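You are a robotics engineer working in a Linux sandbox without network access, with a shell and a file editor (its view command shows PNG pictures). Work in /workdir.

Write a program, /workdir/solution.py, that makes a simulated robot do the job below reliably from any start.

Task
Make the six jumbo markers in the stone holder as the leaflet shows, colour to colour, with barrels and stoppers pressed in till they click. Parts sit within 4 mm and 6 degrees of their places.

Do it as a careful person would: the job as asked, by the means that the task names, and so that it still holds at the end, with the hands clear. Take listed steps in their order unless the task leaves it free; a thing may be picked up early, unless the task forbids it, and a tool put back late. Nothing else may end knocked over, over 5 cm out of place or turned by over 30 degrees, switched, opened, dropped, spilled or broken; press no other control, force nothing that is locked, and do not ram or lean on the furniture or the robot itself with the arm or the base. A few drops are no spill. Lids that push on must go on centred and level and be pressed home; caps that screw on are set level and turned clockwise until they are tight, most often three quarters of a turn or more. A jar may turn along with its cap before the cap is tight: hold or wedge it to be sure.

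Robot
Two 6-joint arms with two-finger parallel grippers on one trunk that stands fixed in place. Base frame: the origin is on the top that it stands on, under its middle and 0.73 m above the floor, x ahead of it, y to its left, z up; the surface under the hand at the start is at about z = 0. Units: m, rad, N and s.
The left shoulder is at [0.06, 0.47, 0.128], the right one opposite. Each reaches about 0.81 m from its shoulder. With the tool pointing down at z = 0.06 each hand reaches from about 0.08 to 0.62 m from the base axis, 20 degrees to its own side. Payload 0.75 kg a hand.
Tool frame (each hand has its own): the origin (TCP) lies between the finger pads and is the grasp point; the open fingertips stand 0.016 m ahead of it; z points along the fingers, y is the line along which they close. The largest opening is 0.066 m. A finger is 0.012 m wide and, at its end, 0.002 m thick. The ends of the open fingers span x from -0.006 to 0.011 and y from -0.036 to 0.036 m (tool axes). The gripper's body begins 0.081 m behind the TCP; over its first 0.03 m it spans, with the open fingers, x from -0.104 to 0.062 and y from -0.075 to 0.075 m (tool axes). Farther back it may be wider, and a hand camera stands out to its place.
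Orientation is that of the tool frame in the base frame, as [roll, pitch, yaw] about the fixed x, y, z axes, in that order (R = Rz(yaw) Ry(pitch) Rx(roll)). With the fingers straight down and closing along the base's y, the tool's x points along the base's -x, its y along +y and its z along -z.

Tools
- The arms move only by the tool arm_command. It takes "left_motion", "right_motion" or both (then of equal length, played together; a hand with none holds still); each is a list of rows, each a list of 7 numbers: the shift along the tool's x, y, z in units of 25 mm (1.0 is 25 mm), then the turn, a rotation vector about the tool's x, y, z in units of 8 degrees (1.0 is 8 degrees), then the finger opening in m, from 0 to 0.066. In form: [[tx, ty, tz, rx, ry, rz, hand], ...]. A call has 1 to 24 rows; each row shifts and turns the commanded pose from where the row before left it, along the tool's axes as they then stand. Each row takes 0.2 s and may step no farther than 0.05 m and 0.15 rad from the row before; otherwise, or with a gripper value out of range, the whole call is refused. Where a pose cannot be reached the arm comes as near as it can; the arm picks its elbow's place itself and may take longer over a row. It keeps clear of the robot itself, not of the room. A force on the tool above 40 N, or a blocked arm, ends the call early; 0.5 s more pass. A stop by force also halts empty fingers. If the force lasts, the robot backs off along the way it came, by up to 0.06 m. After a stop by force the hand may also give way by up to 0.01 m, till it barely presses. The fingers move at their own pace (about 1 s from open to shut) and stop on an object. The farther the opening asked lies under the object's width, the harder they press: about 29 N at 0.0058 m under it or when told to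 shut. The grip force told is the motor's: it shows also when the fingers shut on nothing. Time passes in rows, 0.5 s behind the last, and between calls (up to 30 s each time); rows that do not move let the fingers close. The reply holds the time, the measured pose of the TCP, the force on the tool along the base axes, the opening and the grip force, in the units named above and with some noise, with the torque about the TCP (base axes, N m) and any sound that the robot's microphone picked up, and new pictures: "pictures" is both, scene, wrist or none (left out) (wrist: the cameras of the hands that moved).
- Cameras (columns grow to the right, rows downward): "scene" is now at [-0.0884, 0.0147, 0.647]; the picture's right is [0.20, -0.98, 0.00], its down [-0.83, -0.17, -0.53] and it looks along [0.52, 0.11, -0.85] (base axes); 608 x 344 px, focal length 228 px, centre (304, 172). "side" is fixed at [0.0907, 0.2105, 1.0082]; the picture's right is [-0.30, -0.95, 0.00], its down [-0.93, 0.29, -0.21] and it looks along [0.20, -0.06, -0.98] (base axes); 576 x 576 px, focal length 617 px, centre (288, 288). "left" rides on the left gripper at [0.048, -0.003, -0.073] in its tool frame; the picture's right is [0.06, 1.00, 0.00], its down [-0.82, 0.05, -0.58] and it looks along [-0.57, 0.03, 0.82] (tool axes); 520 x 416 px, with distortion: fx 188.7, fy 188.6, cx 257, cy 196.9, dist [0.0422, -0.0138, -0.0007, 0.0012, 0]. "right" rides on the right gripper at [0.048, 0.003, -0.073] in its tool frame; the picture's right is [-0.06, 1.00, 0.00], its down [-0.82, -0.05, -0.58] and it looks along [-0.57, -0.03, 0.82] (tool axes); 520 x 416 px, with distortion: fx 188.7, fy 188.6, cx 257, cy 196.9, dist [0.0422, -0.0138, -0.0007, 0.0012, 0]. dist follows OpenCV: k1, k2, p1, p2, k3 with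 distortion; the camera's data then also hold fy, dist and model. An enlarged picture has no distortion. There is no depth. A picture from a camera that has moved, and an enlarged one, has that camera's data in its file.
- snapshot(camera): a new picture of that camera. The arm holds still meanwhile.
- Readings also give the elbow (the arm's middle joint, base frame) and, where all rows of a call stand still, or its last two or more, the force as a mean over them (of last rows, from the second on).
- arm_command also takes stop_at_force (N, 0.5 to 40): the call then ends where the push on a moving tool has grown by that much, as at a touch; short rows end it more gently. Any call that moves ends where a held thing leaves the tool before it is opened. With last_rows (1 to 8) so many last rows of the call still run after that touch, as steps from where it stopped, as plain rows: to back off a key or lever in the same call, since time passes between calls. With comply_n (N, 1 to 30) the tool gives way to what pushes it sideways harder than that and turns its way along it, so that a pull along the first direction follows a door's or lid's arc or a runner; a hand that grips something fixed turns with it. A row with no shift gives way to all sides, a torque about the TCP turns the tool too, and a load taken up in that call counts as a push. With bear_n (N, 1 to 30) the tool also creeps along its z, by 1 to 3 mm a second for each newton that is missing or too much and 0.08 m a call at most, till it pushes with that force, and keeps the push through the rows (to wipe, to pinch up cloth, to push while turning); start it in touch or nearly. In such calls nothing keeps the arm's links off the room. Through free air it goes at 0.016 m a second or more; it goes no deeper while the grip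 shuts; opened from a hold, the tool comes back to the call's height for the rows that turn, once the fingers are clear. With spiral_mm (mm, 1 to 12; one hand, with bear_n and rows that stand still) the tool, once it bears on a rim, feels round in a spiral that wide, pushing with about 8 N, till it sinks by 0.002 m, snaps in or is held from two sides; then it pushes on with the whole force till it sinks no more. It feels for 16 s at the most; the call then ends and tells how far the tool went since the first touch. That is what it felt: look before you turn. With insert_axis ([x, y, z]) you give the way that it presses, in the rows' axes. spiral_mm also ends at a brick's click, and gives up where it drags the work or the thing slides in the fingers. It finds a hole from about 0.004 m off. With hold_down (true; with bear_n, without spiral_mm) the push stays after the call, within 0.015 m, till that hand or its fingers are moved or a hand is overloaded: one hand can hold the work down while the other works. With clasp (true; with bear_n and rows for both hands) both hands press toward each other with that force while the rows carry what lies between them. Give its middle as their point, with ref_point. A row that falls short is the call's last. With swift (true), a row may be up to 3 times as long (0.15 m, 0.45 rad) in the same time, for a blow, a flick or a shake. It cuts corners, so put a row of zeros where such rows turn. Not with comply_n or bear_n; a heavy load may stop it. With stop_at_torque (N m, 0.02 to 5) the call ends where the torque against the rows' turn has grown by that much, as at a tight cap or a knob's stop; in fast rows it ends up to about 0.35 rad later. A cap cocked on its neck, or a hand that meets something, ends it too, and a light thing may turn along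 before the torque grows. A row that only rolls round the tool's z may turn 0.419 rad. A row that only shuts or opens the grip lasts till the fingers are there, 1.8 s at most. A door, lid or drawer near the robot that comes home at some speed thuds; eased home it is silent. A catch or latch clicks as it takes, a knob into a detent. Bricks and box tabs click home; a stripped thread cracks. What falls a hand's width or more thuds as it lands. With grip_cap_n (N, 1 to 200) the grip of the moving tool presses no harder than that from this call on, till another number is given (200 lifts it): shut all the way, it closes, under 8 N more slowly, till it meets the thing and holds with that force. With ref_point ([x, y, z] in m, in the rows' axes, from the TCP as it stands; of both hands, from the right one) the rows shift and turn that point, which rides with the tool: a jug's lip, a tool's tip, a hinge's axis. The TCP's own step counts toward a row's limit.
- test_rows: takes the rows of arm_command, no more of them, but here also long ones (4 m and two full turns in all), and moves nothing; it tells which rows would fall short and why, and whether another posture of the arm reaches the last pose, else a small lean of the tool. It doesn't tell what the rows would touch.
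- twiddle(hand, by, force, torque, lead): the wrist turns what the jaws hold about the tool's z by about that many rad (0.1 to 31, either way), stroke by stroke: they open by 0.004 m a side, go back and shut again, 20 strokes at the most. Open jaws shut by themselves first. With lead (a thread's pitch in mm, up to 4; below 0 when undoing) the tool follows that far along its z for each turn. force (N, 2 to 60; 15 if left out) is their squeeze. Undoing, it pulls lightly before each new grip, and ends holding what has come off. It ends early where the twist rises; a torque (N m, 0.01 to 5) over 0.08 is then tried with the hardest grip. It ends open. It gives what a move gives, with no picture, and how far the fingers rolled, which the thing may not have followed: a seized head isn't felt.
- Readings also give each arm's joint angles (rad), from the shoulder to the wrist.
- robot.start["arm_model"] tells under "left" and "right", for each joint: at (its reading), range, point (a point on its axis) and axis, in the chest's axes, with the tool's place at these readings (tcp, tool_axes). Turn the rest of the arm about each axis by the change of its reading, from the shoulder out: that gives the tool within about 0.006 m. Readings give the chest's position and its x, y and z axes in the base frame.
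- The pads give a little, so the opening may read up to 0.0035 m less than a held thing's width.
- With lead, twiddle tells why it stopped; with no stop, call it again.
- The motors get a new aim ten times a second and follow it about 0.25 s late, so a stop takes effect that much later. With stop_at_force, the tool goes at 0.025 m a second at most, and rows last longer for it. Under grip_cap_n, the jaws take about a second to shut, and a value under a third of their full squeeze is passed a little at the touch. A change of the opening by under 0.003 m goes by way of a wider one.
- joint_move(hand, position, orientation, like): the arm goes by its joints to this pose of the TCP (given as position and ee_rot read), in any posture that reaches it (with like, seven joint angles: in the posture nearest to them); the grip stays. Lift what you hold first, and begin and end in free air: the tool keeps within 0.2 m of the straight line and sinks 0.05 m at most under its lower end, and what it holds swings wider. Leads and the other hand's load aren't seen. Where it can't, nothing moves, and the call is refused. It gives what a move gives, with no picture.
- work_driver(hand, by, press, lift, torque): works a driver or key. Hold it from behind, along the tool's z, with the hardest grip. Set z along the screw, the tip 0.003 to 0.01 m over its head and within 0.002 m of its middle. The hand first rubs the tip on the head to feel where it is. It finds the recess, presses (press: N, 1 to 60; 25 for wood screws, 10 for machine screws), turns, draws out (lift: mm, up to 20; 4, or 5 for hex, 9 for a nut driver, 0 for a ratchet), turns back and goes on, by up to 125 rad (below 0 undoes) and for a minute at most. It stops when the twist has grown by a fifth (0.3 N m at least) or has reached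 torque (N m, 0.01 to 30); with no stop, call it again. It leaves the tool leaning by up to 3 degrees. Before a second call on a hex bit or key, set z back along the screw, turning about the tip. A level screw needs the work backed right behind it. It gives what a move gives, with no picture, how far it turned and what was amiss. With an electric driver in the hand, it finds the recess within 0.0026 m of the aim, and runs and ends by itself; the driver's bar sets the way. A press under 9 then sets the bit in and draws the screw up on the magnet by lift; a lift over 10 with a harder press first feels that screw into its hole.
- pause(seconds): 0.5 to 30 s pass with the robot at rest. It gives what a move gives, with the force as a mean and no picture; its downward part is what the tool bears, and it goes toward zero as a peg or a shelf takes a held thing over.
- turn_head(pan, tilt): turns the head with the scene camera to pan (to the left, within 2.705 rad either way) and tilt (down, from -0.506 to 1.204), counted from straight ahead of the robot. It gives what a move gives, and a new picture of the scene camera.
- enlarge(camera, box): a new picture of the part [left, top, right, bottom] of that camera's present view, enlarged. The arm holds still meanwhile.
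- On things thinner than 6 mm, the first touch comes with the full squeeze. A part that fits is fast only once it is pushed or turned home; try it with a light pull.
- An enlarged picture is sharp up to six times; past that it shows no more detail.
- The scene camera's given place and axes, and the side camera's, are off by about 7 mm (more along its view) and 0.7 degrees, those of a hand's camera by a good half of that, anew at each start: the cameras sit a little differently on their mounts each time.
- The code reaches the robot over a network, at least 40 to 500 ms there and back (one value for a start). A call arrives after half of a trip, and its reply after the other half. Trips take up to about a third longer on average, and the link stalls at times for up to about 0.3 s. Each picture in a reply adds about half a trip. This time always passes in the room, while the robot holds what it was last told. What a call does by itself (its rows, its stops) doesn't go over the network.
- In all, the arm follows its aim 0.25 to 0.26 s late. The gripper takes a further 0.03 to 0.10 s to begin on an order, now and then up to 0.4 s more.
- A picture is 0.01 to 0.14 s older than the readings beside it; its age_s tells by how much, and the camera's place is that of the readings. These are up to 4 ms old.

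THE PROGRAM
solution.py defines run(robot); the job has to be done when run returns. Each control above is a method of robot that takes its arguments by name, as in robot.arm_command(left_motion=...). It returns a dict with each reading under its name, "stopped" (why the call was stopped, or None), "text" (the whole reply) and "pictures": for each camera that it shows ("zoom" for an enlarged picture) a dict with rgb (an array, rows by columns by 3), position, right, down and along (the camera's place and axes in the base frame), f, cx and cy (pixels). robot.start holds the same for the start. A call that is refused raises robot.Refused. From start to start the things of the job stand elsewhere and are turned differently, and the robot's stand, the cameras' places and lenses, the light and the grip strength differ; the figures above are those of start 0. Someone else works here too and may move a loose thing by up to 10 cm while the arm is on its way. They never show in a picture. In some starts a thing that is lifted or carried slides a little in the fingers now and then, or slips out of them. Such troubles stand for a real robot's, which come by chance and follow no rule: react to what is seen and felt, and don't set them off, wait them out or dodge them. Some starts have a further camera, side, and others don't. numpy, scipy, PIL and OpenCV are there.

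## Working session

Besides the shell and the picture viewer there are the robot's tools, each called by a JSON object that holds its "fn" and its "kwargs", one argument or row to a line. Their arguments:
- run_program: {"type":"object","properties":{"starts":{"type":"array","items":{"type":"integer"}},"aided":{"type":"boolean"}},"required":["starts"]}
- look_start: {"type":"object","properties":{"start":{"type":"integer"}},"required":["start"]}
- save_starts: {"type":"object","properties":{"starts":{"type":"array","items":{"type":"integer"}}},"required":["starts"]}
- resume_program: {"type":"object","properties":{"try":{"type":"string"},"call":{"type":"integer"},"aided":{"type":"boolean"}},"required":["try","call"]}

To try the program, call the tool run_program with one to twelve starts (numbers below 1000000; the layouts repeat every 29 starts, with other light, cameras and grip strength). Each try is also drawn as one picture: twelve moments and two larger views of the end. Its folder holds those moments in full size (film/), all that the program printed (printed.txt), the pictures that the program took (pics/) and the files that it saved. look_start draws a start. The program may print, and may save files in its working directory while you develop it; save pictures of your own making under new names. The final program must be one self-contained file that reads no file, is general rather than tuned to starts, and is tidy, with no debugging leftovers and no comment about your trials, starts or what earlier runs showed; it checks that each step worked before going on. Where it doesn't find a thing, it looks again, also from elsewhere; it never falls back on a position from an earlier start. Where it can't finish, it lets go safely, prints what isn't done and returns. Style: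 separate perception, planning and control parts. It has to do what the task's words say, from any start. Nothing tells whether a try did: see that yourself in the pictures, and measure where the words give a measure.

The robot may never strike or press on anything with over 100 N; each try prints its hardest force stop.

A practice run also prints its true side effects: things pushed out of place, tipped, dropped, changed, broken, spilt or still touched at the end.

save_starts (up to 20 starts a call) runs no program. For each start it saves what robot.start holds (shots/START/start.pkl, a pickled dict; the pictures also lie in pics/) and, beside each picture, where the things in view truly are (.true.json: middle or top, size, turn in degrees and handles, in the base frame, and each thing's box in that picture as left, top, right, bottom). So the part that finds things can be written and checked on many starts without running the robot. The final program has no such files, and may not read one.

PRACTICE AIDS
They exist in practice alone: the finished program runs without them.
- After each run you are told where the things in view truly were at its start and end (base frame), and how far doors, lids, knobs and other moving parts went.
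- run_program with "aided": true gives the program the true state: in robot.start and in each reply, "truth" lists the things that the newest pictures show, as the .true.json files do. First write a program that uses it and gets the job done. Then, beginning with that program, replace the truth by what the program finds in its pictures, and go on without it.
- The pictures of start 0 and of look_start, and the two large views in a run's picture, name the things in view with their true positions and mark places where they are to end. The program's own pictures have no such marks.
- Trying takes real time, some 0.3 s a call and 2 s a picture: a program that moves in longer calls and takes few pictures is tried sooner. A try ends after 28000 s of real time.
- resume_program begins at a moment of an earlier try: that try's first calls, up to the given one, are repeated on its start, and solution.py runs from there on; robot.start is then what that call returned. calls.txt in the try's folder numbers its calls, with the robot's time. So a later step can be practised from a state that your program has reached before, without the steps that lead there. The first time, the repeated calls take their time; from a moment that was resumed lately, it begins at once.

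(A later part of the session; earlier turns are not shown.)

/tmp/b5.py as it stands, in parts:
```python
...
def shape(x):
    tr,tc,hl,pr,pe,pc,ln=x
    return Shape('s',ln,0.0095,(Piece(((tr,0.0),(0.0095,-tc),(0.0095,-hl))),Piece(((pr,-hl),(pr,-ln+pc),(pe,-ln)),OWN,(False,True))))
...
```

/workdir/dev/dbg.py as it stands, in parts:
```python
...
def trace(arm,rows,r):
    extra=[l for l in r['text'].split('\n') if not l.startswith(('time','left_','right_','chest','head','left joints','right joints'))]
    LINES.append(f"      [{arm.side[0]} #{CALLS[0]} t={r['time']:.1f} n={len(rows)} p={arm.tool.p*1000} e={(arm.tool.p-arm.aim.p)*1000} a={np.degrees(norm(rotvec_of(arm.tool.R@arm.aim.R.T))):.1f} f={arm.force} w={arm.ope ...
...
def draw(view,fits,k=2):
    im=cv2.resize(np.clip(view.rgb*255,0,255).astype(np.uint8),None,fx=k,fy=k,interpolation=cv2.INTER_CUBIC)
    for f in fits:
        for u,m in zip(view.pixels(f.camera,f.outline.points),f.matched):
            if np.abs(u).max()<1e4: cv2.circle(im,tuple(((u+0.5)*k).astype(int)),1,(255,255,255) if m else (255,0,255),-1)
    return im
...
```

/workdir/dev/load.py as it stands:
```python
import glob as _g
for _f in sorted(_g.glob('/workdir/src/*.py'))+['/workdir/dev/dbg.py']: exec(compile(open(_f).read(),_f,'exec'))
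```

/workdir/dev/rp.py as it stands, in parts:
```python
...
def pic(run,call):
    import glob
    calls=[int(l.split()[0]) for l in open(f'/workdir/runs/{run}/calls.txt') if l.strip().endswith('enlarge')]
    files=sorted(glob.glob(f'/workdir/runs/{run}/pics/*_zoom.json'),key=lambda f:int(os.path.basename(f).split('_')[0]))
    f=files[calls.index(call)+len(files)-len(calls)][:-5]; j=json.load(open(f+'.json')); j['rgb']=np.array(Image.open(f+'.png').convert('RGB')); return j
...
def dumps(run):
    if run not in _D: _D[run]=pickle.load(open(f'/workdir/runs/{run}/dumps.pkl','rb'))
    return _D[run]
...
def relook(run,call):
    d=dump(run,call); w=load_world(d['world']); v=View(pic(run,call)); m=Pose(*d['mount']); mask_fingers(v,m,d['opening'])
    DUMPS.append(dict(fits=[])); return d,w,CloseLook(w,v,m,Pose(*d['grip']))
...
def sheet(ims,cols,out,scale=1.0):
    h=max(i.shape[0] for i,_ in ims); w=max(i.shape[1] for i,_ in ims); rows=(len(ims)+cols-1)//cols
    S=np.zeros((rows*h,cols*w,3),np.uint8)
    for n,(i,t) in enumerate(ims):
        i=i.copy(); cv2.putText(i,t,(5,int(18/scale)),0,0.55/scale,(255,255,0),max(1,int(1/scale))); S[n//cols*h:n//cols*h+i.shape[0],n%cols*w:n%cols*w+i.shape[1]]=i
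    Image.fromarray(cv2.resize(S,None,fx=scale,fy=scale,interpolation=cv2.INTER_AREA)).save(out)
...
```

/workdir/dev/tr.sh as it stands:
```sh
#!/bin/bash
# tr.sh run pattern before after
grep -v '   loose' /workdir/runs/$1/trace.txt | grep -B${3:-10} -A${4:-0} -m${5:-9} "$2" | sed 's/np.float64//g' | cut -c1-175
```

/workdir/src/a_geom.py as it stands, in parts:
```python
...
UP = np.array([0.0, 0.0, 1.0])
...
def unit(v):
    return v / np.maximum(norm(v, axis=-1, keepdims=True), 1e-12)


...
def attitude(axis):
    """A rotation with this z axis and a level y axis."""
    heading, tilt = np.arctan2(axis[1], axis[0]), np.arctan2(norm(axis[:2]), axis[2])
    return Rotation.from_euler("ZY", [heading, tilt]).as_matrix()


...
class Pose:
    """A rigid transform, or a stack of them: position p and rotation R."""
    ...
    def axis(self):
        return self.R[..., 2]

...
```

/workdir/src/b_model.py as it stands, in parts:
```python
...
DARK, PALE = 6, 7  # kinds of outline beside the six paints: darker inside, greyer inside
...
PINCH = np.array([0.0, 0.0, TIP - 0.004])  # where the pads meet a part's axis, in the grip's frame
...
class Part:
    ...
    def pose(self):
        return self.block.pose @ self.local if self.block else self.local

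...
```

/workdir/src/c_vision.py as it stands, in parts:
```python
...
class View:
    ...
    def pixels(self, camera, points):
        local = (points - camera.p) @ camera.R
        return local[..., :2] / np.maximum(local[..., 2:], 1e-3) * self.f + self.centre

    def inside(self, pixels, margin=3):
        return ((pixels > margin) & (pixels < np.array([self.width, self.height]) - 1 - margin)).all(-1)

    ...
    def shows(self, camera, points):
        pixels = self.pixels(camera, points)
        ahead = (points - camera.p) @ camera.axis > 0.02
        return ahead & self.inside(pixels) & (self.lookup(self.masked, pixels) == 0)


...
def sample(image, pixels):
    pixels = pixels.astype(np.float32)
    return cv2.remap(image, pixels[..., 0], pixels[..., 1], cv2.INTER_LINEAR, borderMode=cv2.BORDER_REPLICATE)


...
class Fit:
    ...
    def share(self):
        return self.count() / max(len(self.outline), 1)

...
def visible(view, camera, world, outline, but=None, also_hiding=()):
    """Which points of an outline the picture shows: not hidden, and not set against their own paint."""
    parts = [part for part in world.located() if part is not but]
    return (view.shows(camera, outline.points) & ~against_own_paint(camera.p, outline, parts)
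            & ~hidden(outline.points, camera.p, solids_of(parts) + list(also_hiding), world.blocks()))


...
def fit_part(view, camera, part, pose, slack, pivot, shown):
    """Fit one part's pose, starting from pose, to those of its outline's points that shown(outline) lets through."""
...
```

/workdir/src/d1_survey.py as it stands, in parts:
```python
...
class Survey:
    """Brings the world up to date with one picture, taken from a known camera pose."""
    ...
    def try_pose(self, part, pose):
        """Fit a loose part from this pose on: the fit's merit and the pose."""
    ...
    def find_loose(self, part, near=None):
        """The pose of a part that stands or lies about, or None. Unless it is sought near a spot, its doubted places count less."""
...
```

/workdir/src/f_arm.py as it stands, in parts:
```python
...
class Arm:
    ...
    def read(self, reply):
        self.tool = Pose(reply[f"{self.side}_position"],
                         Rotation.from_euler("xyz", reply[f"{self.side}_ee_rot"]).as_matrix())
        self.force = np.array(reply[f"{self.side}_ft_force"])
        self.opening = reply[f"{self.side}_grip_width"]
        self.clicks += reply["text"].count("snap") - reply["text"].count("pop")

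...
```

```bash
cd /workdir; dev/tr.sh 020_start1047 "SEATED green stopper" 62 0 1 | cut -c1-150
```

```text
      [l #1589 t=2751.6 n=2 p=[210.1 143.1 206. ] e=[-1.62  2.41 -5.36] a=0.7 f=[-2.2  3.7 -2.7] w=17.9]  
      [l #1590 t=2752.5 n=1 p=[211.3 140.9 200. ] e=[-0.42  0.21 -0.65] a=0.3 f=[ 0.3 -0.5  2.8] w=17.9]  
  LOOK #1591 left span 0.006
    held kept green stopper 28 0.55 [-0.02  0.23  7.34] 12.78 [ 4.63  0.16 27.82]
    held moved green stopper 25 0.78 [ 7.8   0.07 -7.34] -5.13 [ 5.92 -0.04 13.57]
    locate holder 351 0.77 [ 0.42 -0.08 -0.8 ] [0.07 0.06 0.06] 1
  offset left [ 9.71 -1.24  0.81] [0.17 1.19 0.96]
    measure green barrel 96 0.81 [-0.37 -1.97 -0.1 ] [0.01 0.   1.  ]
      [l #1592 t=2755.1 n=1 p=[210.3 140.4 183. ] e=[-0.61  1.83 -4.68] a=0.5 f=[-2.2  3.7 -1.6] w=17.9]  
      [l #1593 t=2756.0 n=1 p=[210.9 138.6 181.3] e=[-0.17  1.66 -2.63] a=0.4 f=[-0.8  1.6  1.8] w=17.9]  
      [l #1594 t=2757.0 n=1 p=[211.  137.6 180.2] e=[ 0.16  0.64 -0.91] a=0.2 f=[ 0.2 -0.3  3. ] w=17.9]  
      [l #1595 t=2757.9 n=1 p=[210.3 138.5 177.3] e=[ 0.05  0.47 -1.6 ] a=0.3 f=[ 0.5 -1.1  2.8] w=17.9]  
  lowered 0 [ 0.11  0.19 -1.12]
  LOOK #1596 left span 0.006
    held kept green stopper 14 0.52 [-0.02  0.23  7.34] 12.78 [ 4.63  0.16 27.82]
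    held moved green stopper 14 0.64 [ 5.35 -0.01 -6.31] 6.59 [ 7.75 -0.1  14.56]
    locate holder 302 0.7 [-0.18 -0.6   0.43] [0.18 0.01 0.11] 1
  offset left [ 9.62 -1.59  1.08] [0.06 1.34 0.87]
    measure green barrel 93 0.89 [ 0.02 -0.35 -0.05] [0.   0.01 1.  ]
      [l #1597 t=2760.4 n=1 p=[209.6 139.  173.2] e=[-0.72  0.91 -1.33] a=0.3 f=[ 0.5 -1.8  2.5] w=17.9]  
      [l #1598 t=2761.3 n=1 p=[209.6 138.7 172. ] e=[-1.16  0.76 -0.42] a=0.3 f=[-0.3 -0.8  2.7] w=17.9]  
      [l #1599 t=2762.2 n=1 p=[209.7 138.7 169.9] e=[-1.49  0.76 -0.52] a=0.3 f=[0.6 0.1 2.8] w=17.9]  
  lowered 0 [ 0.74  0.05 -0.53]
  depth -2.0 push 0.1 tip [-0.73 -0.03  2.03] top [-0.58 -0.22  2.03]
      [l #1600 t=2763.1 n=1 p=[209.7 138.3 167.3] e=[-1.85  0.37 -0.12] a=0.3 f=[0.7 0.  3.1] w=17.9]  
  depth 0.6 push 0.4 tip [-0.73 -0.43 -0.57] top [-0.58 -0.62 -0.57]
      [l #1601 t=2764.0 n=1 p=[210.8 138.5 164. ] e=[-1.1   0.38 -0.42] a=0.3 f=[-0.4  0.7  3.2] w=17.9]  
  depth 3.9 push 0.5 tip [ 0.39 -0.26 -3.87] top [ 0.52 -0.42 -3.87]
      [l #1602 t=2765.0 n=1 p=[211.1 138.1 160.9] e=[-0.57 -0.1  -0.52] a=0.3 f=[ 0.5 -0.8  3.7] w=17.9]  
  depth 7.0 push 1.0 tip [ 0.69 -0.66 -6.97] top [ 0.82 -0.82 -6.97]
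      [l #1603 t=2765.9 n=1 p=[211.4 137.2 160.8] e=[ 0.13 -1.28  2.38] a=0.6 f=[ 1.4 -2.6  8.5] w=17.9]  
  depth 7.1 push 5.8 tip [ 1.07 -1.75 -7.07] top [ 1.15 -1.78 -7.07]
      [l #1604 t=2766.8 n=1 p=[211.6 136.9 160.7] e=[ 1.33 -3.    5.25] a=1.1 f=[ 1.3 -4.3 12.8] w=17.9]  
  depth 7.2 push 10.1 tip [ 1.36 -2.13 -7.18] top [ 1.37 -2.1  -7.18]
      [l #1605 t=2767.7 n=1 p=[211.3 137.7 160.7] e=[ 2.28 -3.94  8.19] a=1.9 f=[ 1.7 -4.1 13.7] w=17.9]  
  depth 7.2 push 11.0 tip [ 1.13 -1.43 -7.18] top [ 1.09 -1.33 -7.18]
      [l #1606 t=2768.7 n=1 p=[211.1 138.2 160.4] e=[ 3.1  -4.55 10.79] a=2.5 f=[ 0.9 -1.1 15.9] w=17.9]  
  depth 7.5 push 13.2 tip [ 0.85 -0.91 -7.48] top [ 0.87 -0.83 -7.48]
      [l #1607 t=2769.6 n=1 p=[210.9 138.6 160.2] e=[ 3.72 -4.81 13.5 ] a=3.0 f=[ 0.4 -1.3 16.9] w=17.9]  
  depth 7.7 push 14.2 tip [ 0.61 -0.46 -7.68] top [ 0.66 -0.41 -7.68]
      [l #1608 t=2770.5 n=1 p=[210.4 138.7 160. ] e=[ 3.85 -5.   16.21] a=3.5 f=[ 1.6  1.9 19.7] w=17.9]  
  depth 7.9 push 17.0 tip [ 0.13 -0.28 -7.87] top [ 0.16 -0.29 -7.87]
      [l #1609 t=2771.4 n=1 p=[210.2 138.6 159.9] e=[ 3.84 -5.27 19.04] a=3.9 f=[ 0.4  2.1 23.6] w=17.9]  
  depth 8.0 push 20.9 tip [-0.07 -0.38 -7.97] top [-0.04 -0.39 -7.97]
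      [l #1610 t=2772.4 n=1 p=[209.9 138.9 159.3] e=[ 3.56 -5.25 21.36] a=4.2 f=[-1.4  1.8 26.6] w=17.9]  
  depth 8.6 push 23.9 tip [-0.43 -0.05 -8.57] top [-0.36 -0.08 -8.57]
      [l #1611 t=2774.3 n=6 p=[208.8 139.9 151.3] e=[-2.87  1.7  -8.52] a=1.2 f=[ 0.1 -1.  -4.1] w=16.6]  
      [l #1612 t=2775.2 n=1 p=[208.7 140.3 151.3] e=[ -2.97   2.1  -11.52] a=1.5 f=[ 0.1 -0.5 -6.9] w=16.6]  
      [l #1613 t=2776.1 n=1 p=[208.7 142.  151.5] e=[ -2.97   3.8  -14.32] a=2.0 f=[ -1.2   1.7 -11. ] w=16.6]  
      [l #1614 t=2777.1 n=1 p=[208.9 141.5 151.6] e=[ -2.77   3.3  -10.22] a=1.7 f=[ 0.6 -2.2 -3.4] w=16.6]  
      [l #1615 t=2778.0 n=1 p=[209.5 139.5 151.7] e=[-2.17  1.3  -6.12] a=1.1 f=[ 1.2 -4.9  3. ] w=16.6]  
      [l #1616 t=2778.9 n=1 p=[210.3 138.1 151.7] e=[-1.37 -0.1  -2.12] a=0.6 f=[ 0.9 -3.1  6.7] w=16.6]  
      [l #1617 t=2780.0 n=1 p=[210.6 136.9 151.7] e=[-1.07 -1.3   1.88] a=0.5 f=[ 0.9 -1.5 11.6] w=16.6]  
      [l #1618 t=2781.0 n=1 p=[211.2 136.2 151.4] e=[-0.47 -2.    5.58] a=1.0 f=[ 0.2  0.1 14.1] w=16.6]  
      [l #1619 t=2781.9 n=1 p=[212.1 134.9 151.4] e=[ 0.43 -3.3   9.58] a=1.6 f=[ 0.  -0.1 19.1] w=16.6]  
      [l #1620 t=2783.4 n=4 p=[209.3 140.8 151.3] e=[-2.37  2.6  -6.22] a=0.5 f=[-1.7  3.3 -3.9] w=16.6]  
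      [l #1621 t=2785.0 n=1 p=[209.5 140.9 151.3] e=[-2.17  2.7  -6.22] a=0.5 f=[1.3 0.  0.9] w=34.0]  
      [l #1622 t=2786.0 n=1 p=[209.9 139.2 186.5] e=[ -1.77   1.   -11.68] a=1.5 f=[ 1.2 -0.9 -4.7] w=34.0]  
  LOOK #1623 left span 0.006
    locate holder 274 0.7 [ 0.31 -0.64  1.6 ] [ 0.08  0.01 -0.06] 1
  offset left [ 9.88 -2.18  2.61] [0.03 1.41 0.94]
    measure green stopper 22 0.52 [2.41 2.16 0.16] [0.02 0.03 1.  ]
  SEATED green stopper [ 18.14  -2.26 151.47] [-0.02 -0.03  1.  ]
```

View /workdir/runs/020_start1047/film.png

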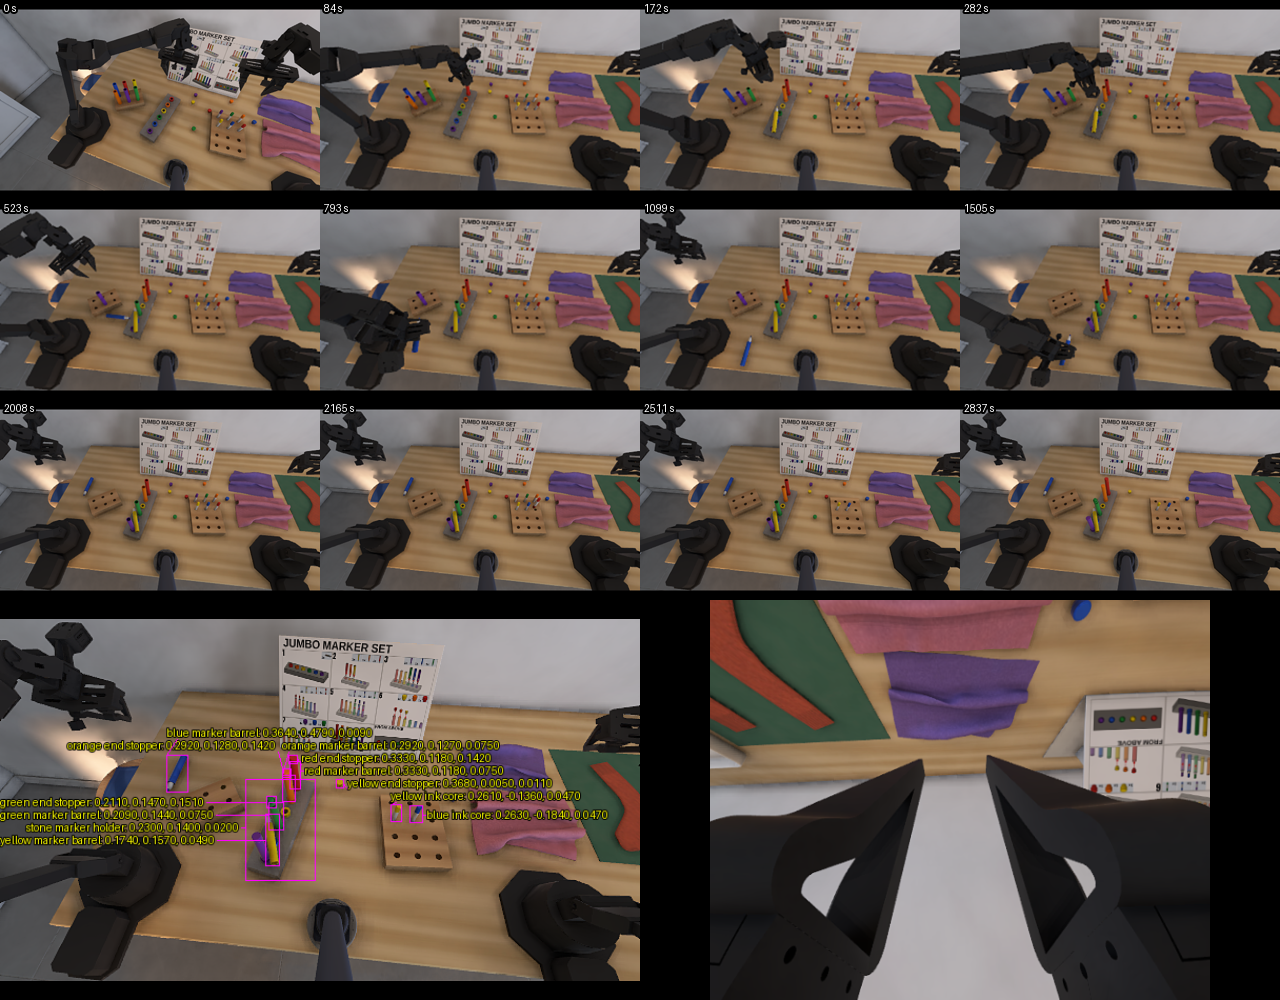

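```bash
cd /workdir; cat dev/see.py dev/rp.py; grep -n -A12 "TAKE green stopper left 0.5" runs/020_start1047/trace.txt | grep -E "LOOK|found" ; grep -E "LOOK|found|^TAKE|^SURVEY" runs/020_start1045/trace.txt | grep -A8 -m2 "TAKE blue stopper right 0.1" | cut -c1-140
```

```text
exec(open('/workdir/dev/rp.py').read())
# usage: see.py cols scale run:call ...
ims=[]
for a in sys.argv[3:]:
    run,call=a.split(':'); call=int(call); d=dump(run,call)
    if d['kind']=='look': ims.append((overlay(pic(run,call)['rgb'],[f for f in d['fits'] if f[0]==call]),a))
    else:
        d,w,v=resurvey(run,call); nxt=dumps(run)[dumps(run).index(d)+1:]
        ims.append((world_overlay(v,load_world(nxt[0]['world']) if nxt else w),a))
sheet(ims,int(sys.argv[1]),'/tmp/see.png',float(sys.argv[2]))
exec(open('/workdir/dev/load.py').read())
import json,sys,os
def pic(run,call):
    import glob
    calls=[int(l.split()[0]) for l in open(f'/workdir/runs/{run}/calls.txt') if l.strip().endswith('enlarge')]
    files=sorted(glob.glob(f'/workdir/runs/{run}/pics/*_zoom.json'),key=lambda f:int(os.path.basename(f).split('_')[0]))
    f=files[calls.index(call)+len(files)-len(calls)][:-5]; j=json.load(open(f+'.json')); j['rgb']=np.array(Image.open(f+'.png').convert('RGB')); return j
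_D={}
def dumps(run):
    if run not in _D: _D[run]=pickle.load(open(f'/workdir/runs/{run}/dumps.pkl','rb'))
    return _D[run]
def dump(run,call): return next(d for d in dumps(run) if d['call']==call)
def overlay(rgb,fits,k=2):
    im=cv2.resize(rgb,None,fx=k,fy=k,interpolation=cv2.INTER_CUBIC)
    for _,name,px,m in fits:
        if name.startswith('held moved') and not os.environ.get('MOVED'): continue
        for u,ok in zip(px,m):
            if np.abs(u).max()<1e4: cv2.circle(im,tuple(((u+0.5)*k).astype(int)),1,(255,255,255) if ok else (255,0,255),-1)
    return im
def relook(run,call):
    d=dump(run,call); w=load_world(d['world']); v=View(pic(run,call)); m=Pose(*d['mount']); mask_fingers(v,m,d['opening'])
    DUMPS.append(dict(fits=[])); return d,w,CloseLook(w,v,m,Pose(*d['grip']))
def resurvey(run,call):
    d=dump(run,call); t=[pic(run,call-3+i) for i in range(4)]
    v=View(dict(t[0],rgb=np.vstack([np.hstack([t[0]['rgb'],t[1]['rgb']]),np.hstack([t[2]['rgb'],t[3]['rgb']])])))
    return d,load_world(d['world']),v
def sheet(ims,cols,out,scale=1.0):
    h=max(i.shape[0] for i,_ in ims); w=max(i.shape[1] for i,_ in ims); rows=(len(ims)+cols-1)//cols
    S=np.zeros((rows*h,cols*w,3),np.uint8)
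    for n,(i,t) in enumerate(ims):
        i=i.copy(); cv2.putText(i,t,(5,int(18/scale)),0,0.55/scale,(255,255,0),max(1,int(1/scale))); S[n//cols*h:n//cols*h+i.shape[0],n%cols*w:n%cols*w+i.shape[1]]=i
    Image.fromarray(cv2.resize(S,None,fx=scale,fy=scale,interpolation=cv2.INTER_AREA)).save(out)
def world_overlay(v,w,k=1.0):
    cam=v.stated; o=world_outline(v,cam,w,w.blocks()+w.located()); return draw(v,[Fit(cam,o,np.ones(len(o),bool))],k)
6461-  LOOK #1572 left span 0.016
6467-  found green stopper 0.89 [0.89, 0.66, 0.64, 0.62, 0.54]
TAKE blue stopper right 0.1 [0.17 0.1  0.02] [ 0. -0.  1.]
  LOOK #1291 right span 0.016
  found blue stopper 0.71 [0.71, 0.64, 0.58, 0.48, 0.42]
TAKE blue stopper left 7.5 [0.17 0.1  0.  ] [ 0. -0. -1.]
  LOOK #1296 left span 0.016
  found blue stopper 1.08 [1.08, 0.64, 0.5, 0.49, 0.43]
TAKE blue stopper right 0.1 [0.17 0.1  0.02] [ 0.01 -0.    1.  ]
  LOOK #1301 right span 0.016
  found blue stopper 0.72 [0.72, 0.62, 0.5, 0.5, 0.45]
TAKE blue stopper left 7.6 [0.17 0.1  0.  ] [ 0. -0. -1.]
  LOOK #1306 left span 0.016
  found blue stopper 1.02 [1.02, 0.62, 0.51, 0.46, 0.41]
TAKE blue stopper right 0.1 [0.17 0.1  0.02] [-0.   -0.01  1.  ]
  LOOK #1311 right span 0.016
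  found blue stopper 0.74 [0.74, 0.66, 0.64, 0.52, 0.45]
```

```bash
cd /workdir; export OMP_NUM_THREADS=1 OPENBLAS_NUM_THREADS=1; cat > /tmp/crop.py <<'EOF'
exec(open('/workdir/dev/rp.py').read())
ims=[]
for a in sys.argv[2:]:
    run,call,name=a.split(':'); call=int(call); name=name.replace('_',' ')
    d,w,look=relook(run,call); part=w.named[name]
    if d['held']: c=look.view.pixels(look.mount,PINCH)
    else: c=look.view.pixels(look.camera,part.pose(part.shape.tip/2))
    r=int(sys.argv[1]); rgb=pic(run,call)['rgb']; rgb=np.pad(rgb,((r,r),(r,r),(0,0)))
    x,y=np.clip(c,0,[look.view.width,look.view.height]).astype(int); ims.append((cv2.resize(rgb[y:y+2*r,x:x+2*r],(320,320),interpolation=cv2.INTER_CUBIC),f'{run[-4:]} {call}'))
sheet(ims,4,'/tmp/see.png')
EOF
grep -E "LOOK|found|measure|held k" runs/020_start1047/trace.txt | grep -A14 "LOOK #1572" | cut -c1-120; python3 /tmp/crop.py 70 020_start1045:1291:blue_stopper 020_start1045:1296:blue_stopper 020_start1045:1301:blue_stopper 020_start1045:1306:blue_stopper 020_start1047:1572:green_stopper 020_start1047:1591:green_stopper 020_start1047:1596:green_stopper 020_start1047:1623:green_stopper
```

```text
  LOOK #1572 left span 0.016
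  found green stopper 0.89 [0.89, 0.66, 0.64, 0.62, 0.54]
  LOOK #1575 left span 0.006
    measure green stopper 46 0.72 [-0.42 -0.01 -1.69] [0. 0. 1.]
  LOOK #1580 left span 0.006
    measure green stopper 46 0.72 [ 1.84 -2.17 -4.53] [0. 0. 1.]
  LOOK #1588 left span 0.016
    held kept green stopper 23 0.44 [0.37 0.17 5.4 ] 15.84 [ 6.1   0.07 25.6 ]
  LOOK #1591 left span 0.006
    held kept green stopper 28 0.55 [-0.02  0.23  7.34] 12.78 [ 4.63  0.16 27.82]
    measure green barrel 96 0.81 [-0.37 -1.97 -0.1 ] [0.01 0.   1.  ]
  LOOK #1596 left span 0.006
    held kept green stopper 14 0.52 [-0.02  0.23  7.34] 12.78 [ 4.63  0.16 27.82]
    measure green barrel 93 0.89 [ 0.02 -0.35 -0.05] [0.   0.01 1.  ]
  LOOK #1623 left span 0.006
```

View /tmp/see.png

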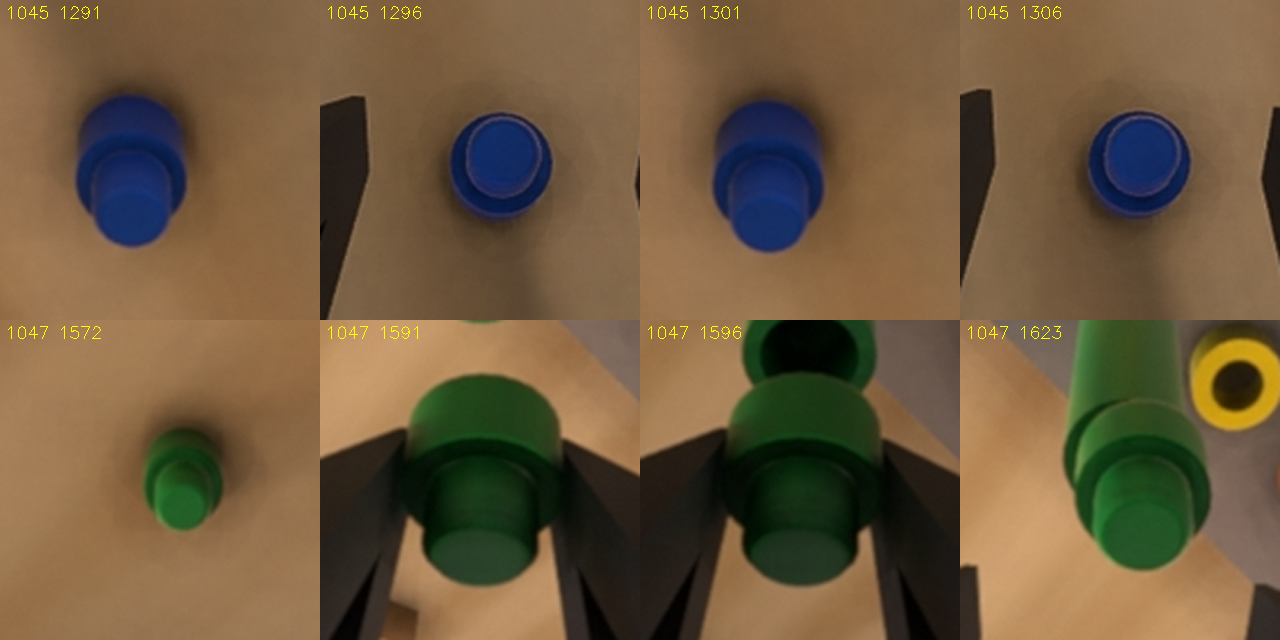

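```bash
cd /workdir; export OMP_NUM_THREADS=1 OPENBLAS_NUM_THREADS=1; grep -E "LOOK|found|^TAKE|loose yellow barrel|^SURVEY" runs/020_start1044/trace.txt | grep -A38 -m1 "TAKE yellow barrel left 17.0" | sed 's/np.float64//g' | cut -c1-130
```

```text
TAKE yellow barrel left 17.0 [0.46 0.27 0.01] [ 1.    0.01 -0.  ]
  LOOK #141 left span 0.016
   loose yellow barrel [460.53 266.8    9.5 ] [1. 0. 0.] 127 0.89 1.0 2.8317903556831485
   loose yellow barrel [360.94 266.96   9.47] [-1.  0.  0.] 134 0.91 1.0 2.4518270178065062
   loose yellow barrel [447.02 267.37  -1.3 ] [-0. -0. -1.] 22 0.26 0.96 -9.471961857545896
   loose yellow barrel [540.01 291.98   8.97] [0.97 0.26 0.  ] 26 0.32 0.99 0.010689242476187924
   loose yellow barrel [363.87 291.81   9.63] [-0.97  0.26  0.  ] 134 0.91 1.0 2.4510815108745967
   loose yellow barrel [460.57 266.72   9.87] [1. 0. 0.] 127 0.89 1.0 2.8351252456626055
   loose yellow barrel [359.83 266.98   9.52] [-1.  0.  0.] 134 0.91 1.0 2.4511069523594964
   loose yellow barrel [370.71 259.36  -0.  ] [-0. -0. -1.] 3 0.09 1.0 4.630200270069593
   loose yellow barrel [313.53 241.71  10.18] [-0.97 -0.26  0.  ] 6 0.06 1.0 -4.003918947386214
   loose yellow barrel [298.27 292.07   8.28] [-0.97  0.26  0.  ] 7 0.08 1.01 -0.29553072299162186
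   loose yellow barrel [460.53 266.8    9.5 ] [1. 0. 0.] 127 0.89 1.0 2.831790355683206
   loose yellow barrel [360.94 266.96   9.47] [-1.  0.  0.] 134 0.91 1.0 2.451827017806574
   loose yellow barrel [422.89 267.31  -0.99] [-0. -0. -1.] 31 0.36 1.05 -8.721172409807632
   loose yellow barrel [363.95 242.57   9.59] [-0.97 -0.26  0.  ] 134 0.91 1.0 2.4555140076104442
   loose yellow barrel [460.   268.41   9.13] [0.97 0.26 0.  ] 127 0.89 1.0 2.8317847083701944
   loose yellow barrel [360.94 266.96   9.47] [-1.  0.  0.] 134 0.91 1.0 2.4518270178065222
   loose yellow barrel [460.53 266.8    9.5 ] [1. 0. 0.] 127 0.89 1.0 2.8317903556831956
   loose yellow barrel [393.17 269.29  -0.4 ] [-0. -0. -1.] 7 0.1 1.15 -2.949535638113808
   loose yellow barrel [333.61 242.38   9.16] [-0.97 -0.26  0.  ] 6 0.05 1.0 0.7295175303546203
   loose yellow barrel [328.22 292.16   9.7 ] [-0.97  0.26  0.  ] 9 0.08 1.0 -0.06601263366691132
  found yellow barrel 0.91 [0.91, 0.91, 0.91, 0.91, 0.91, 0.91, 0.89, 0.89]
TAKE yellow barrel left 17.4 [0.36 0.27 0.01] [-1.   -0.    0.01]
  LOOK #144 left span 0.016
   loose yellow barrel [459.93 266.76   9.15] [1. 0. 0.] 126 0.89 1.0 2.793659936597165
   loose yellow barrel [360.24 266.85   9.5 ] [-1.  0.  0.] 133 0.9 1.0 2.3814901790095
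   loose yellow barrel [446.97 267.32  -1.18] [-0. -0. -1.] 12 0.12 0.98 -9.103905492971903
   loose yellow barrel [540.45 292.05   9.5 ] [0.97 0.26 0.  ] 11 0.13 0.98 0.8190068907636735
   loose yellow barrel [362.99 291.55   9.64] [-0.97  0.26  0.  ] 133 0.9 1.0 2.369367675143518
   loose yellow barrel [459.97 266.7    9.5 ] [1. 0. 0.] 126 0.89 1.0 2.7936300261778673
   loose yellow barrel [359.52 266.86   9.56] [-1.  0.  0.] 133 0.9 1.0 2.3825919680511496
   loose yellow barrel [376.36 259.23   0.02] [-0. -0. -1.] 4 0.13 1.0 5.099302472744149
   loose yellow barrel [273.76 241.84  11.02] [-0.97 -0.26  0.  ] 13 0.22 1.0 2.189297985080975
   loose yellow barrel [290.91 292.43  10.86] [-0.97  0.26  0.  ] 29 0.41 0.99 2.4965316454961943
   loose yellow barrel [459.93 266.76   9.15] [1. 0. 0.] 126 0.89 1.0 2.7936599365971215
   loose yellow barrel [360.24 266.85   9.5 ] [-1.  0.  0.] 133 0.9 1.0 2.381490179009583
   loose yellow barrel [418.75 267.9   -0.79] [-0. -0. -1.] 11 0.12 0.94 9.927192434130372
   loose yellow barrel [363.02 242.96   9.6 ] [-0.97 -0.26  0.  ] 133 0.9 1.0 2.3817747607298987
```

```bash
cd /workdir; export OMP_NUM_THREADS=1 OPENBLAS_NUM_THREADS=1; cat > /tmp/v1.py <<'EOF'
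exec(open('/workdir/dev/rp.py').read())
run='020_start1044'
import re
tr=open(f'/workdir/runs/{run}/trace.txt').read().split('\n')
calls=[]
for i,l in enumerate(tr):
    if l.startswith('TAKE yellow barrel'):
        for m in tr[i:]:
            if m.startswith('  LOOK'): calls.append(int(m.split()[1][1:])); break
print(calls)
ims=[]
for call in calls[1:5]:
    d,w,look=relook(run,call); part=w.named['yellow barrel']; s=Survey(w,look.view,look.camera)
    pose=s.find_loose(part,part.pose.p)
    fitted,fit=fit_part(look.view,look.camera,part,pose,(0.005,0.005,0.005,0.01,0.01,0.2),pose(part.shape.tip/2),lambda o:visible(look.view,look.camera,w,o,part))
    ims.append((draw(look.view,[fit],1.2),str(call)))
    for k in set(fit.outline.kinds): print(call,k,(fit.outline.kinds==k).sum(),fit.matched[fit.outline.kinds==k].sum())
sheet(ims,2,'/tmp/see.png')
EOF
python3 /tmp/v1.py
```

```text
[109, 141, 144, 182, 186, 190, 194, 198, 202, 206, 210, 214, 218, 222, 226, 230, 415, 419, 423, 427, 431, 435, 439, 443, 447, 451, 455, 459, 463, 467, 471, 475]
141 2 134 134
141 7 14 0
144 2 134 133
144 7 14 0
182 2 101 101
186 2 138 138
186 7 16 0
```

View /tmp/see.png

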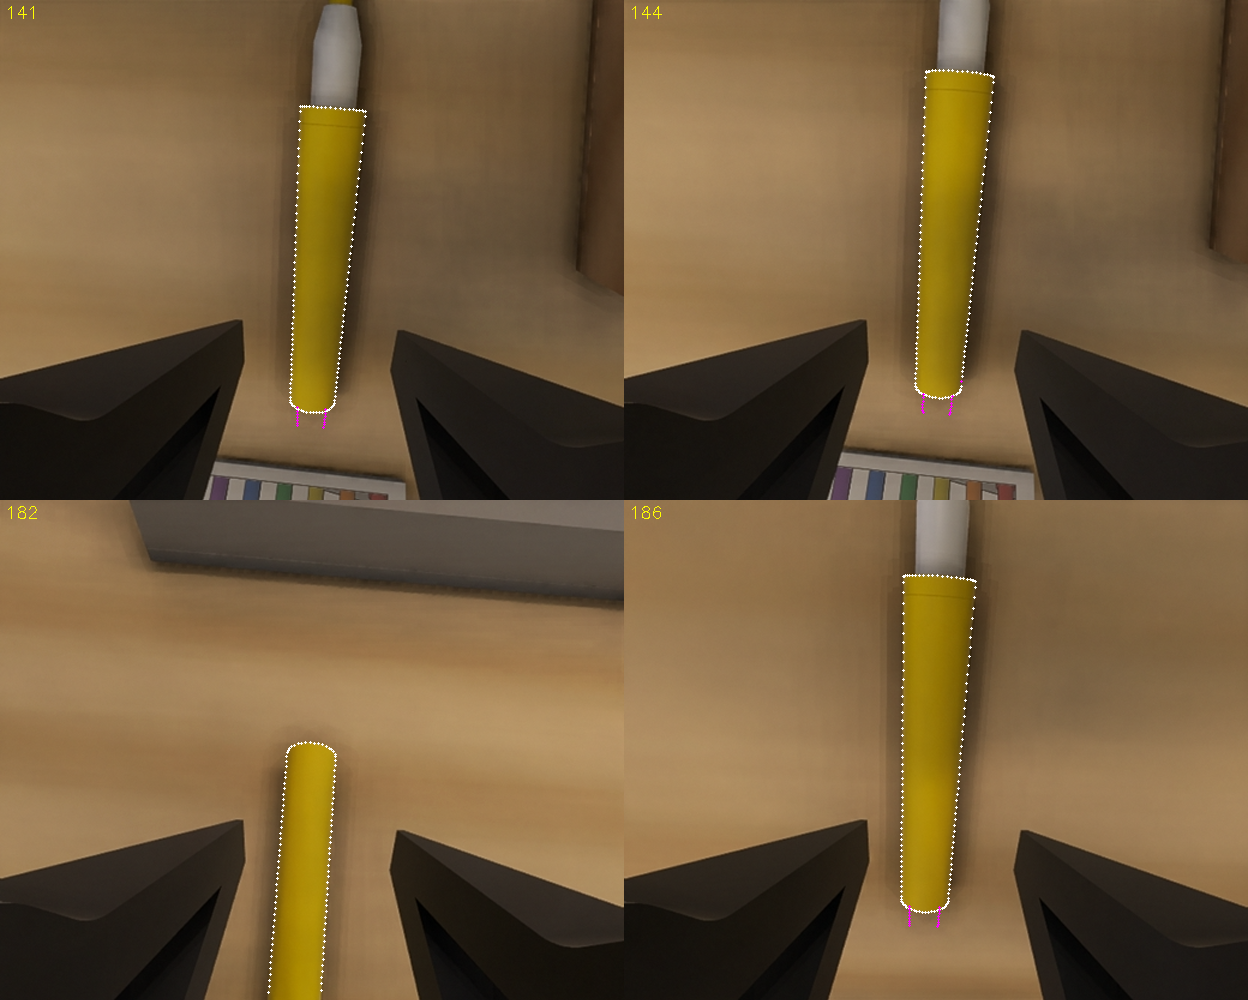

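```bash
cd /workdir; export OMP_NUM_THREADS=1 OPENBLAS_NUM_THREADS=1; cat > /tmp/v2.py <<'EOF'
exec(open('/workdir/dev/rp.py').read())
run='020_start1044'
for call in (109,141):
    d,w,look=relook(run,call); part=w.named['yellow barrel']; s=Survey(w,look.view,look.camera); v=look.view
    pose=part.pose
    if pose.axis[0]<0: pose=Pose(pose(-0.1*UP),attitude(-pose.axis))
    pose=s.try_pose(part,pose)[1]
    pose,fit=fit_part(v,look.camera,part,pose,(0.005,0.005,0.005,0.01,0.01,0.2),pose(part.shape.tip/2),lambda o:visible(v,look.camera,w,o,part))
    print(call,pose.p,pose.axis,fit.share())
    for z in np.arange(-0.09,-0.132,-0.002):
        c=pose(z*UP); side=unit(np.cross(pose.axis,look.camera.p-c)); r=np.arange(-0.012,0.012,0.00005)
        px=v.pixels(look.camera,c+r[:,None]*side)
        if not v.inside(px,0).all(): continue
        col=sample(v.rgb,px[None])[0]; b=col[:,2]; sat=1-col.min(1)/col.max(1)
        m=sat<(sat.min()+np.median(sat[:30]))/2
        print(round(z*1000), (r[m].min()*1000).round(2) if m.any() else None,(r[m].max()*1000).round(2) if m.any() else None, col[len(r)//2])
EOF
python3 /tmp/v2.py; cat > /tmp/v3.py <<'EOF'
exec(open('/workdir/dev/rp.py').read())
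import collections
for run in ('019_start1035','019_start1036'):
  for d in dumps(run):
    if d['kind']=='look' and d['held'] and 'barrel' in d['held'] and d['span']==0.006 and not d['settled']:
        _,w,look=relook(run,d['call']); part=w.named[d['held']]
        pose,fit=fit_part(look.view,look.mount,part,Pose(*d['in_hand']),(0.003, 0.001, 0.003, 0.01, 0.06, 0.01),PINCH,lambda o:look.view.shows(look.mount,o.points))
        m=fit.outline.kinds==PALE; print(run,d['call'],d['held'],m.sum(),fit.matched[m].sum(),round(fit.share(),2))
EOF
python3 /tmp/v3.py
```

```text
109 [0.37 0.38 0.14] [-0. -0.  1.] 0.9863013698630136
-90 -11.05 11.85 [0.43 0.36 0.06]
-92 11.2 11.85 [0.44 0.36 0.06]
-94 11.35 11.8 [0.43 0.35 0.06]
-96 11.15 11.95 [0.43 0.35 0.06]
-98 11.05 11.95 [0.43 0.35 0.07]
-100 11.25 11.95 [0.43 0.35 0.07]
-102 -12.0 11.95 [0.42 0.35 0.06]
-104 -12.0 11.95 [0.43 0.35 0.07]
-106 -12.0 11.95 [0.42 0.35 0.07]
-108 -12.0 11.95 [0.42 0.34 0.07]
-110 -11.9 -11.55 [0.42 0.34 0.07]
-112 -12.0 -11.55 [0.41 0.33 0.07]
-114 10.8 11.9 [0.4  0.33 0.07]
-116 10.5 11.95 [0.4  0.33 0.08]
-118 10.45 11.95 [0.39 0.32 0.07]
-120 10.8 11.7 [0.39 0.31 0.07]
-122 -11.35 -11.0 [0.38 0.3  0.07]
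-124 -11.4 -11.05 [0.37 0.3  0.06]
-126 -11.35 11.95 [0.35 0.29 0.06]
-128 -11.45 11.25 [0.34 0.28 0.05]
-130 -11.6 -11.3 [0.32 0.26 0.04]
-132 -12.0 -11.4 [0.31 0.25 0.04]
141 [0.46 0.27 0.01] [ 1.    0.   -0.01] 0.9014084507042254
-90 10.4 11.95 [0.62 0.51 0.02]
-92 10.55 11.95 [0.62 0.51 0.02]
-94 -11.6 11.95 [0.62 0.51 0.01]
-96 10.45 11.95 [0.59 0.48 0.01]
-98 -12.0 11.95 [0.62 0.51 0.  ]
-100 10.55 11.95 [0.61 0.52 0.15]
-102 -6.4 6.5 [0.5  0.47 0.42]
-104 -6.45 6.5 [0.56 0.53 0.49]
-106 -6.45 6.5 [0.59 0.56 0.52]
-108 -6.45 6.55 [0.59 0.57 0.53]
-110 -6.45 6.5 [0.59 0.57 0.54]
-112 -6.45 6.5 [0.58 0.56 0.53]
-114 -6.4 6.45 [0.57 0.55 0.51]
-116 -5.8 5.85 [0.54 0.52 0.49]
-118 -5.15 5.15 [0.51 0.49 0.46]
-120 -4.45 4.5 [0.5  0.48 0.44]
019_start1035 38 red barrel 4 0 0.97
019_start1035 87 orange barrel 4 0 0.96
019_start1035 136 yellow barrel 4 0 0.96
019_start1035 186 green barrel 4 0 0.92
019_start1035 237 blue barrel 4 2 0.97
019_start1035 287 purple barrel 4 1 0.96
019_start1036 37 red barrel 4 0 0.96
019_start1036 87 orange barrel 4 0 0.95
019_start1036 134 yellow barrel 4 0 0.92
019_start1036 180 green barrel 4 0 0.95
019_start1036 227 blue barrel 4 0 0.97
019_start1036 274 purple barrel 4 0 0.96
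```

```bash
cd /workdir; dev/tr.sh 020_start1047 "TROUBLE the blue barrel has left" 34 0 1 | cut -c1-150 | grep -v "locate\|offset"; echo ......; dev/tr.sh 020_start1047 "TROUBLE the left arm stopped" 24 0 1 | cut -c1-150| grep -v "locate\|offset"
```

```text
      [l #309 t=528.2 n=6 p=[194.1 257.9 109.9] e=[ 1.51 -1.48  3.2 ] a=0.9 f=[ 1.2 -0.6  2.5] w=34.1]  
  LOOK #310 left span 0.016
  found blue barrel 0.7 [0.7, 0.69, 0.69, 0.68, 0.67, 0.66, 0.66, 0.66]
      [l #311 t=534.4 n=2 p=[189.9 261.5 109.7] e=[ 2.39 -2.45 -0.21] a=0.7 f=[ 2.6 -4.6 -0.5] w=34.1]  
      [l #312 t=535.5 n=2 p=[188.9 262.4  67.4] e=[ 1.39 -1.55  3.72] a=1.1 f=[ 0.6 -0.6  2.5] w=34.1]  
  LOOK #313 left span 0.006
    measure blue barrel 108 0.72 [-0.31 -0.54  1.16] [ 0.11  0.99 -0.03]
  eased [0.5 0. ] 6.479005005138887 3.740097509304794
      [l #314 t=537.3 n=1 p=[187.9 262.6  50.8] e=[ 1.68 -2.29  3.  ] a=1.2 f=[ 0.3 -0.8  2.8] w=34.1]  
      [l #315 t=538.2 n=1 p=[186.9 263.5  43.4] e=[ 1.09 -2.21  2.37] a=1.3 f=[ 0.9 -0.7  2.6] w=34.1]  
      [l #316 t=539.1 n=1 p=[187.6 263.   40.9] e=[ 1.51 -2.75  2.57] a=1.4 f=[ 1.  -0.1  4. ] w=34.1]  
      [l #317 t=540.0 n=1 p=[187.4 263.6  38.9] e=[ 1.41 -2.45  2.57] a=1.3 f=[ 0.1 -0.4  2.1] w=34.1]  
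  lowered 0 [ 0.   -0.01 -0.42]
  LOOK #318 left span 0.006
    measure blue barrel 87 0.66 [ 0.7  -0.81  7.93] [ 0.12  0.99 -0.04]
      [l #319 t=541.7 n=1 p=[188.2 262.6  33.8] e=[ 2.02 -3.07  2.56] a=1.3 f=[-0.5 -0.5  3.2] w=34.1]  
      [l #320 t=542.7 n=1 p=[187.9 263.4  32.3] e=[ 1.93 -2.39  3.34] a=1.3 f=[ 0.5 -1.   2.4] w=34.1]  
      [l #321 t=543.6 n=1 p=[188.  263.1  31.1] e=[ 2.08 -2.41  4.14] a=1.2 f=[ 0.1 -0.6  2.7] w=34.1]  
      [l #322 t=544.5 n=1 p=[188.  262.8  28.8] e=[ 2.18 -2.58  3.84] a=1.3 f=[ 1.1 -0.5  3.3] w=34.1]  
  lowered 0 [-0.22  0.04  0.84]
      [l #323 t=545.8 n=1 p=[187.6 263.   27.9] e=[ 1.78 -2.38  2.94] a=1.2 f=[ 0.8 -0.3  2.8] w=16.9]  
  took blue barrel [-54.68  -3.47  10.92] 90.69332410313595 [-1.   -0.06  0.01]
      [l #324 t=546.8 n=1 p=[186.2 265.1  35. ] e=[-1.19  2.27 -3.96] a=0.3 f=[ 0.8 -0.1 -4.2] w=16.9]  
      [l #325 t=547.7 n=1 p=[186.3 263.9  46.5] e=[-2.07  2.54 -4.46] a=0.3 f=[ 0.9 -0.6 -3.5] w=16.9]  
      [l #326 t=548.6 n=1 p=[186.6 262.6  58.7] e=[-2.68  1.87 -4.26] a=0.3 f=[ 0.3 -1.1 -3.9] w=16.9]  
      [l #327 t=549.6 n=1 p=[186.7 262.8  70.1] e=[-3.28  1.79 -4.86] a=0.4 f=[ 0.5 -0.8 -5.5] w=16.9]  
PUT blue barrel left 0.3 [0.49 0.45 0.01]
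      [l #328 t=551.5 n=5 p=[185.7 264.9 189.7] e=[-1.    2.1  -5.84] a=0.4 f=[ 0.3 -0.8 -2.8] w=16.9]  
      [l #329 t=556.8 n=23 p=[444.3 413.1 194.1] e=[-2.93 -0.36 -1.59] a=0.9 f=[-7.2  0.8 -3.2] w=16.9]  
      [l #330 t=558.5 n=5 p=[448.4 412.6  75. ] e=[ 1.17 -0.86  4.31] a=1.0 f=[0.8 0.  2.8] w=0.2]  heard: thud
  LOOK #331 left span 0.016
TROUBLE the blue barrel has left the left hand 
......
      [l #1066 t=1896.4 n=3 p=[-18.2 263.   86.6] e=[1.47 2.38 0.97] a=0.8 f=[-0.8 -0.6  3.1] w=33.8]  
  LOOK #1067 left span 0.016
  found blue barrel 0.99 [0.99, 0.99, 0.99, 0.99, 0.87, 0.87, 0.87, 0.87]
      [l #1068 t=1902.0 n=1 p=[-22.6 264.9  83.2] e=[ 2.95  5.85 -3.43] a=0.9 f=[ 1.9  3.5 -1.4] w=33.8]  
      [l #1069 t=1902.9 n=1 p=[-23.9 261.2  63.8] e=[1.65 2.15 0.91] a=0.9 f=[-0.6 -0.7  1.2] w=33.8]  
  LOOK #1070 left span 0.006
    measure blue barrel 99 0.99 [0.85 0.13 1.88] [-1.   -0.   -0.01]
  eased [0. 0.] 8.105500674310534 8.105500674310534
      [l #1071 t=1904.6 n=1 p=[-24.4 258.7  49.1] e=[2.03 1.42 0.43] a=0.8 f=[-0.9 -0.8  2.9] w=33.8]  
      [l #1072 t=1905.5 n=1 p=[-24.7 258.5  42. ] e=[ 1.98  0.99 -0.54] a=0.9 f=[-0.4 -1.2  2.7] w=33.8]  
      [l #1073 t=1906.5 n=1 p=[-24.4 258.8  39.9] e=[ 2.39  0.95 -0.43] a=0.9 f=[-0.4 -1.6  3. ] w=33.8]  
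      [l #1074 t=1907.4 n=1 p=[-25.  259.2  37.8] e=[ 2.05  1.16 -0.53] a=0.9 f=[-0.6 -0.2  3.6] w=33.8]  
  lowered 0 [ 0.08 -0.02  0.17]
  LOOK #1075 left span 0.006
    measure blue barrel 96 0.98 [0.41 0.05 0.52] [-1.   -0.   -0.01]
      [l #1076 t=1909.1 n=1 p=[-25.  259.4  29.6] e=[1.8  1.36 0.51] a=0.9 f=[-0.6  0.3  3.8] w=33.8]  
      [l #1077 t=1910.0 n=1 p=[-25.1 259.2  25. ] e=[1.46 1.26 0.64] a=0.9 f=[ 0.6 -0.2  3. ] w=33.8]  
      [l #1078 t=1911.0 n=1 p=[-24.5 259.4  22.8] e=[1.76 1.45 0.63] a=0.9 f=[-0.1 -0.3  2.5] w=33.8]  
      [l #1079 t=1911.9 n=1 p=[-24.7 258.9  20.4] e=[1.56 1.05 0.23] a=0.9 f=[-0.6 -0.9  2.9] w=33.8]  
  lowered 0 [0.19 0.3  0.61]
      [l #1080 t=1913.0 n=1 p=[-24.6 259.4  19.3] e=[ 1.66  1.55 -0.87] a=0.9 f=[-2.  -2.4  6.4] w=16.6]  
  took blue barrel [-15.89   0.17  10.27] 89.9004105727752 [-1. -0. -0.]
PUT blue barrel left 0.2 [0.46 0.45 0.01]
      [l #1081 t=1915.2 n=5 p=[-21.1 262.9 155.7] e=[  3.5    3.5  -12.23] a=0.7 f=[-0.9 -0.6  2.3] w=0.0] stopped in row 5 (left hand): the held thin
TROUBLE the left arm stopped: stopped in row 5 (left hand): the held thing left the tool; the commanded pose is now the measured one 
```

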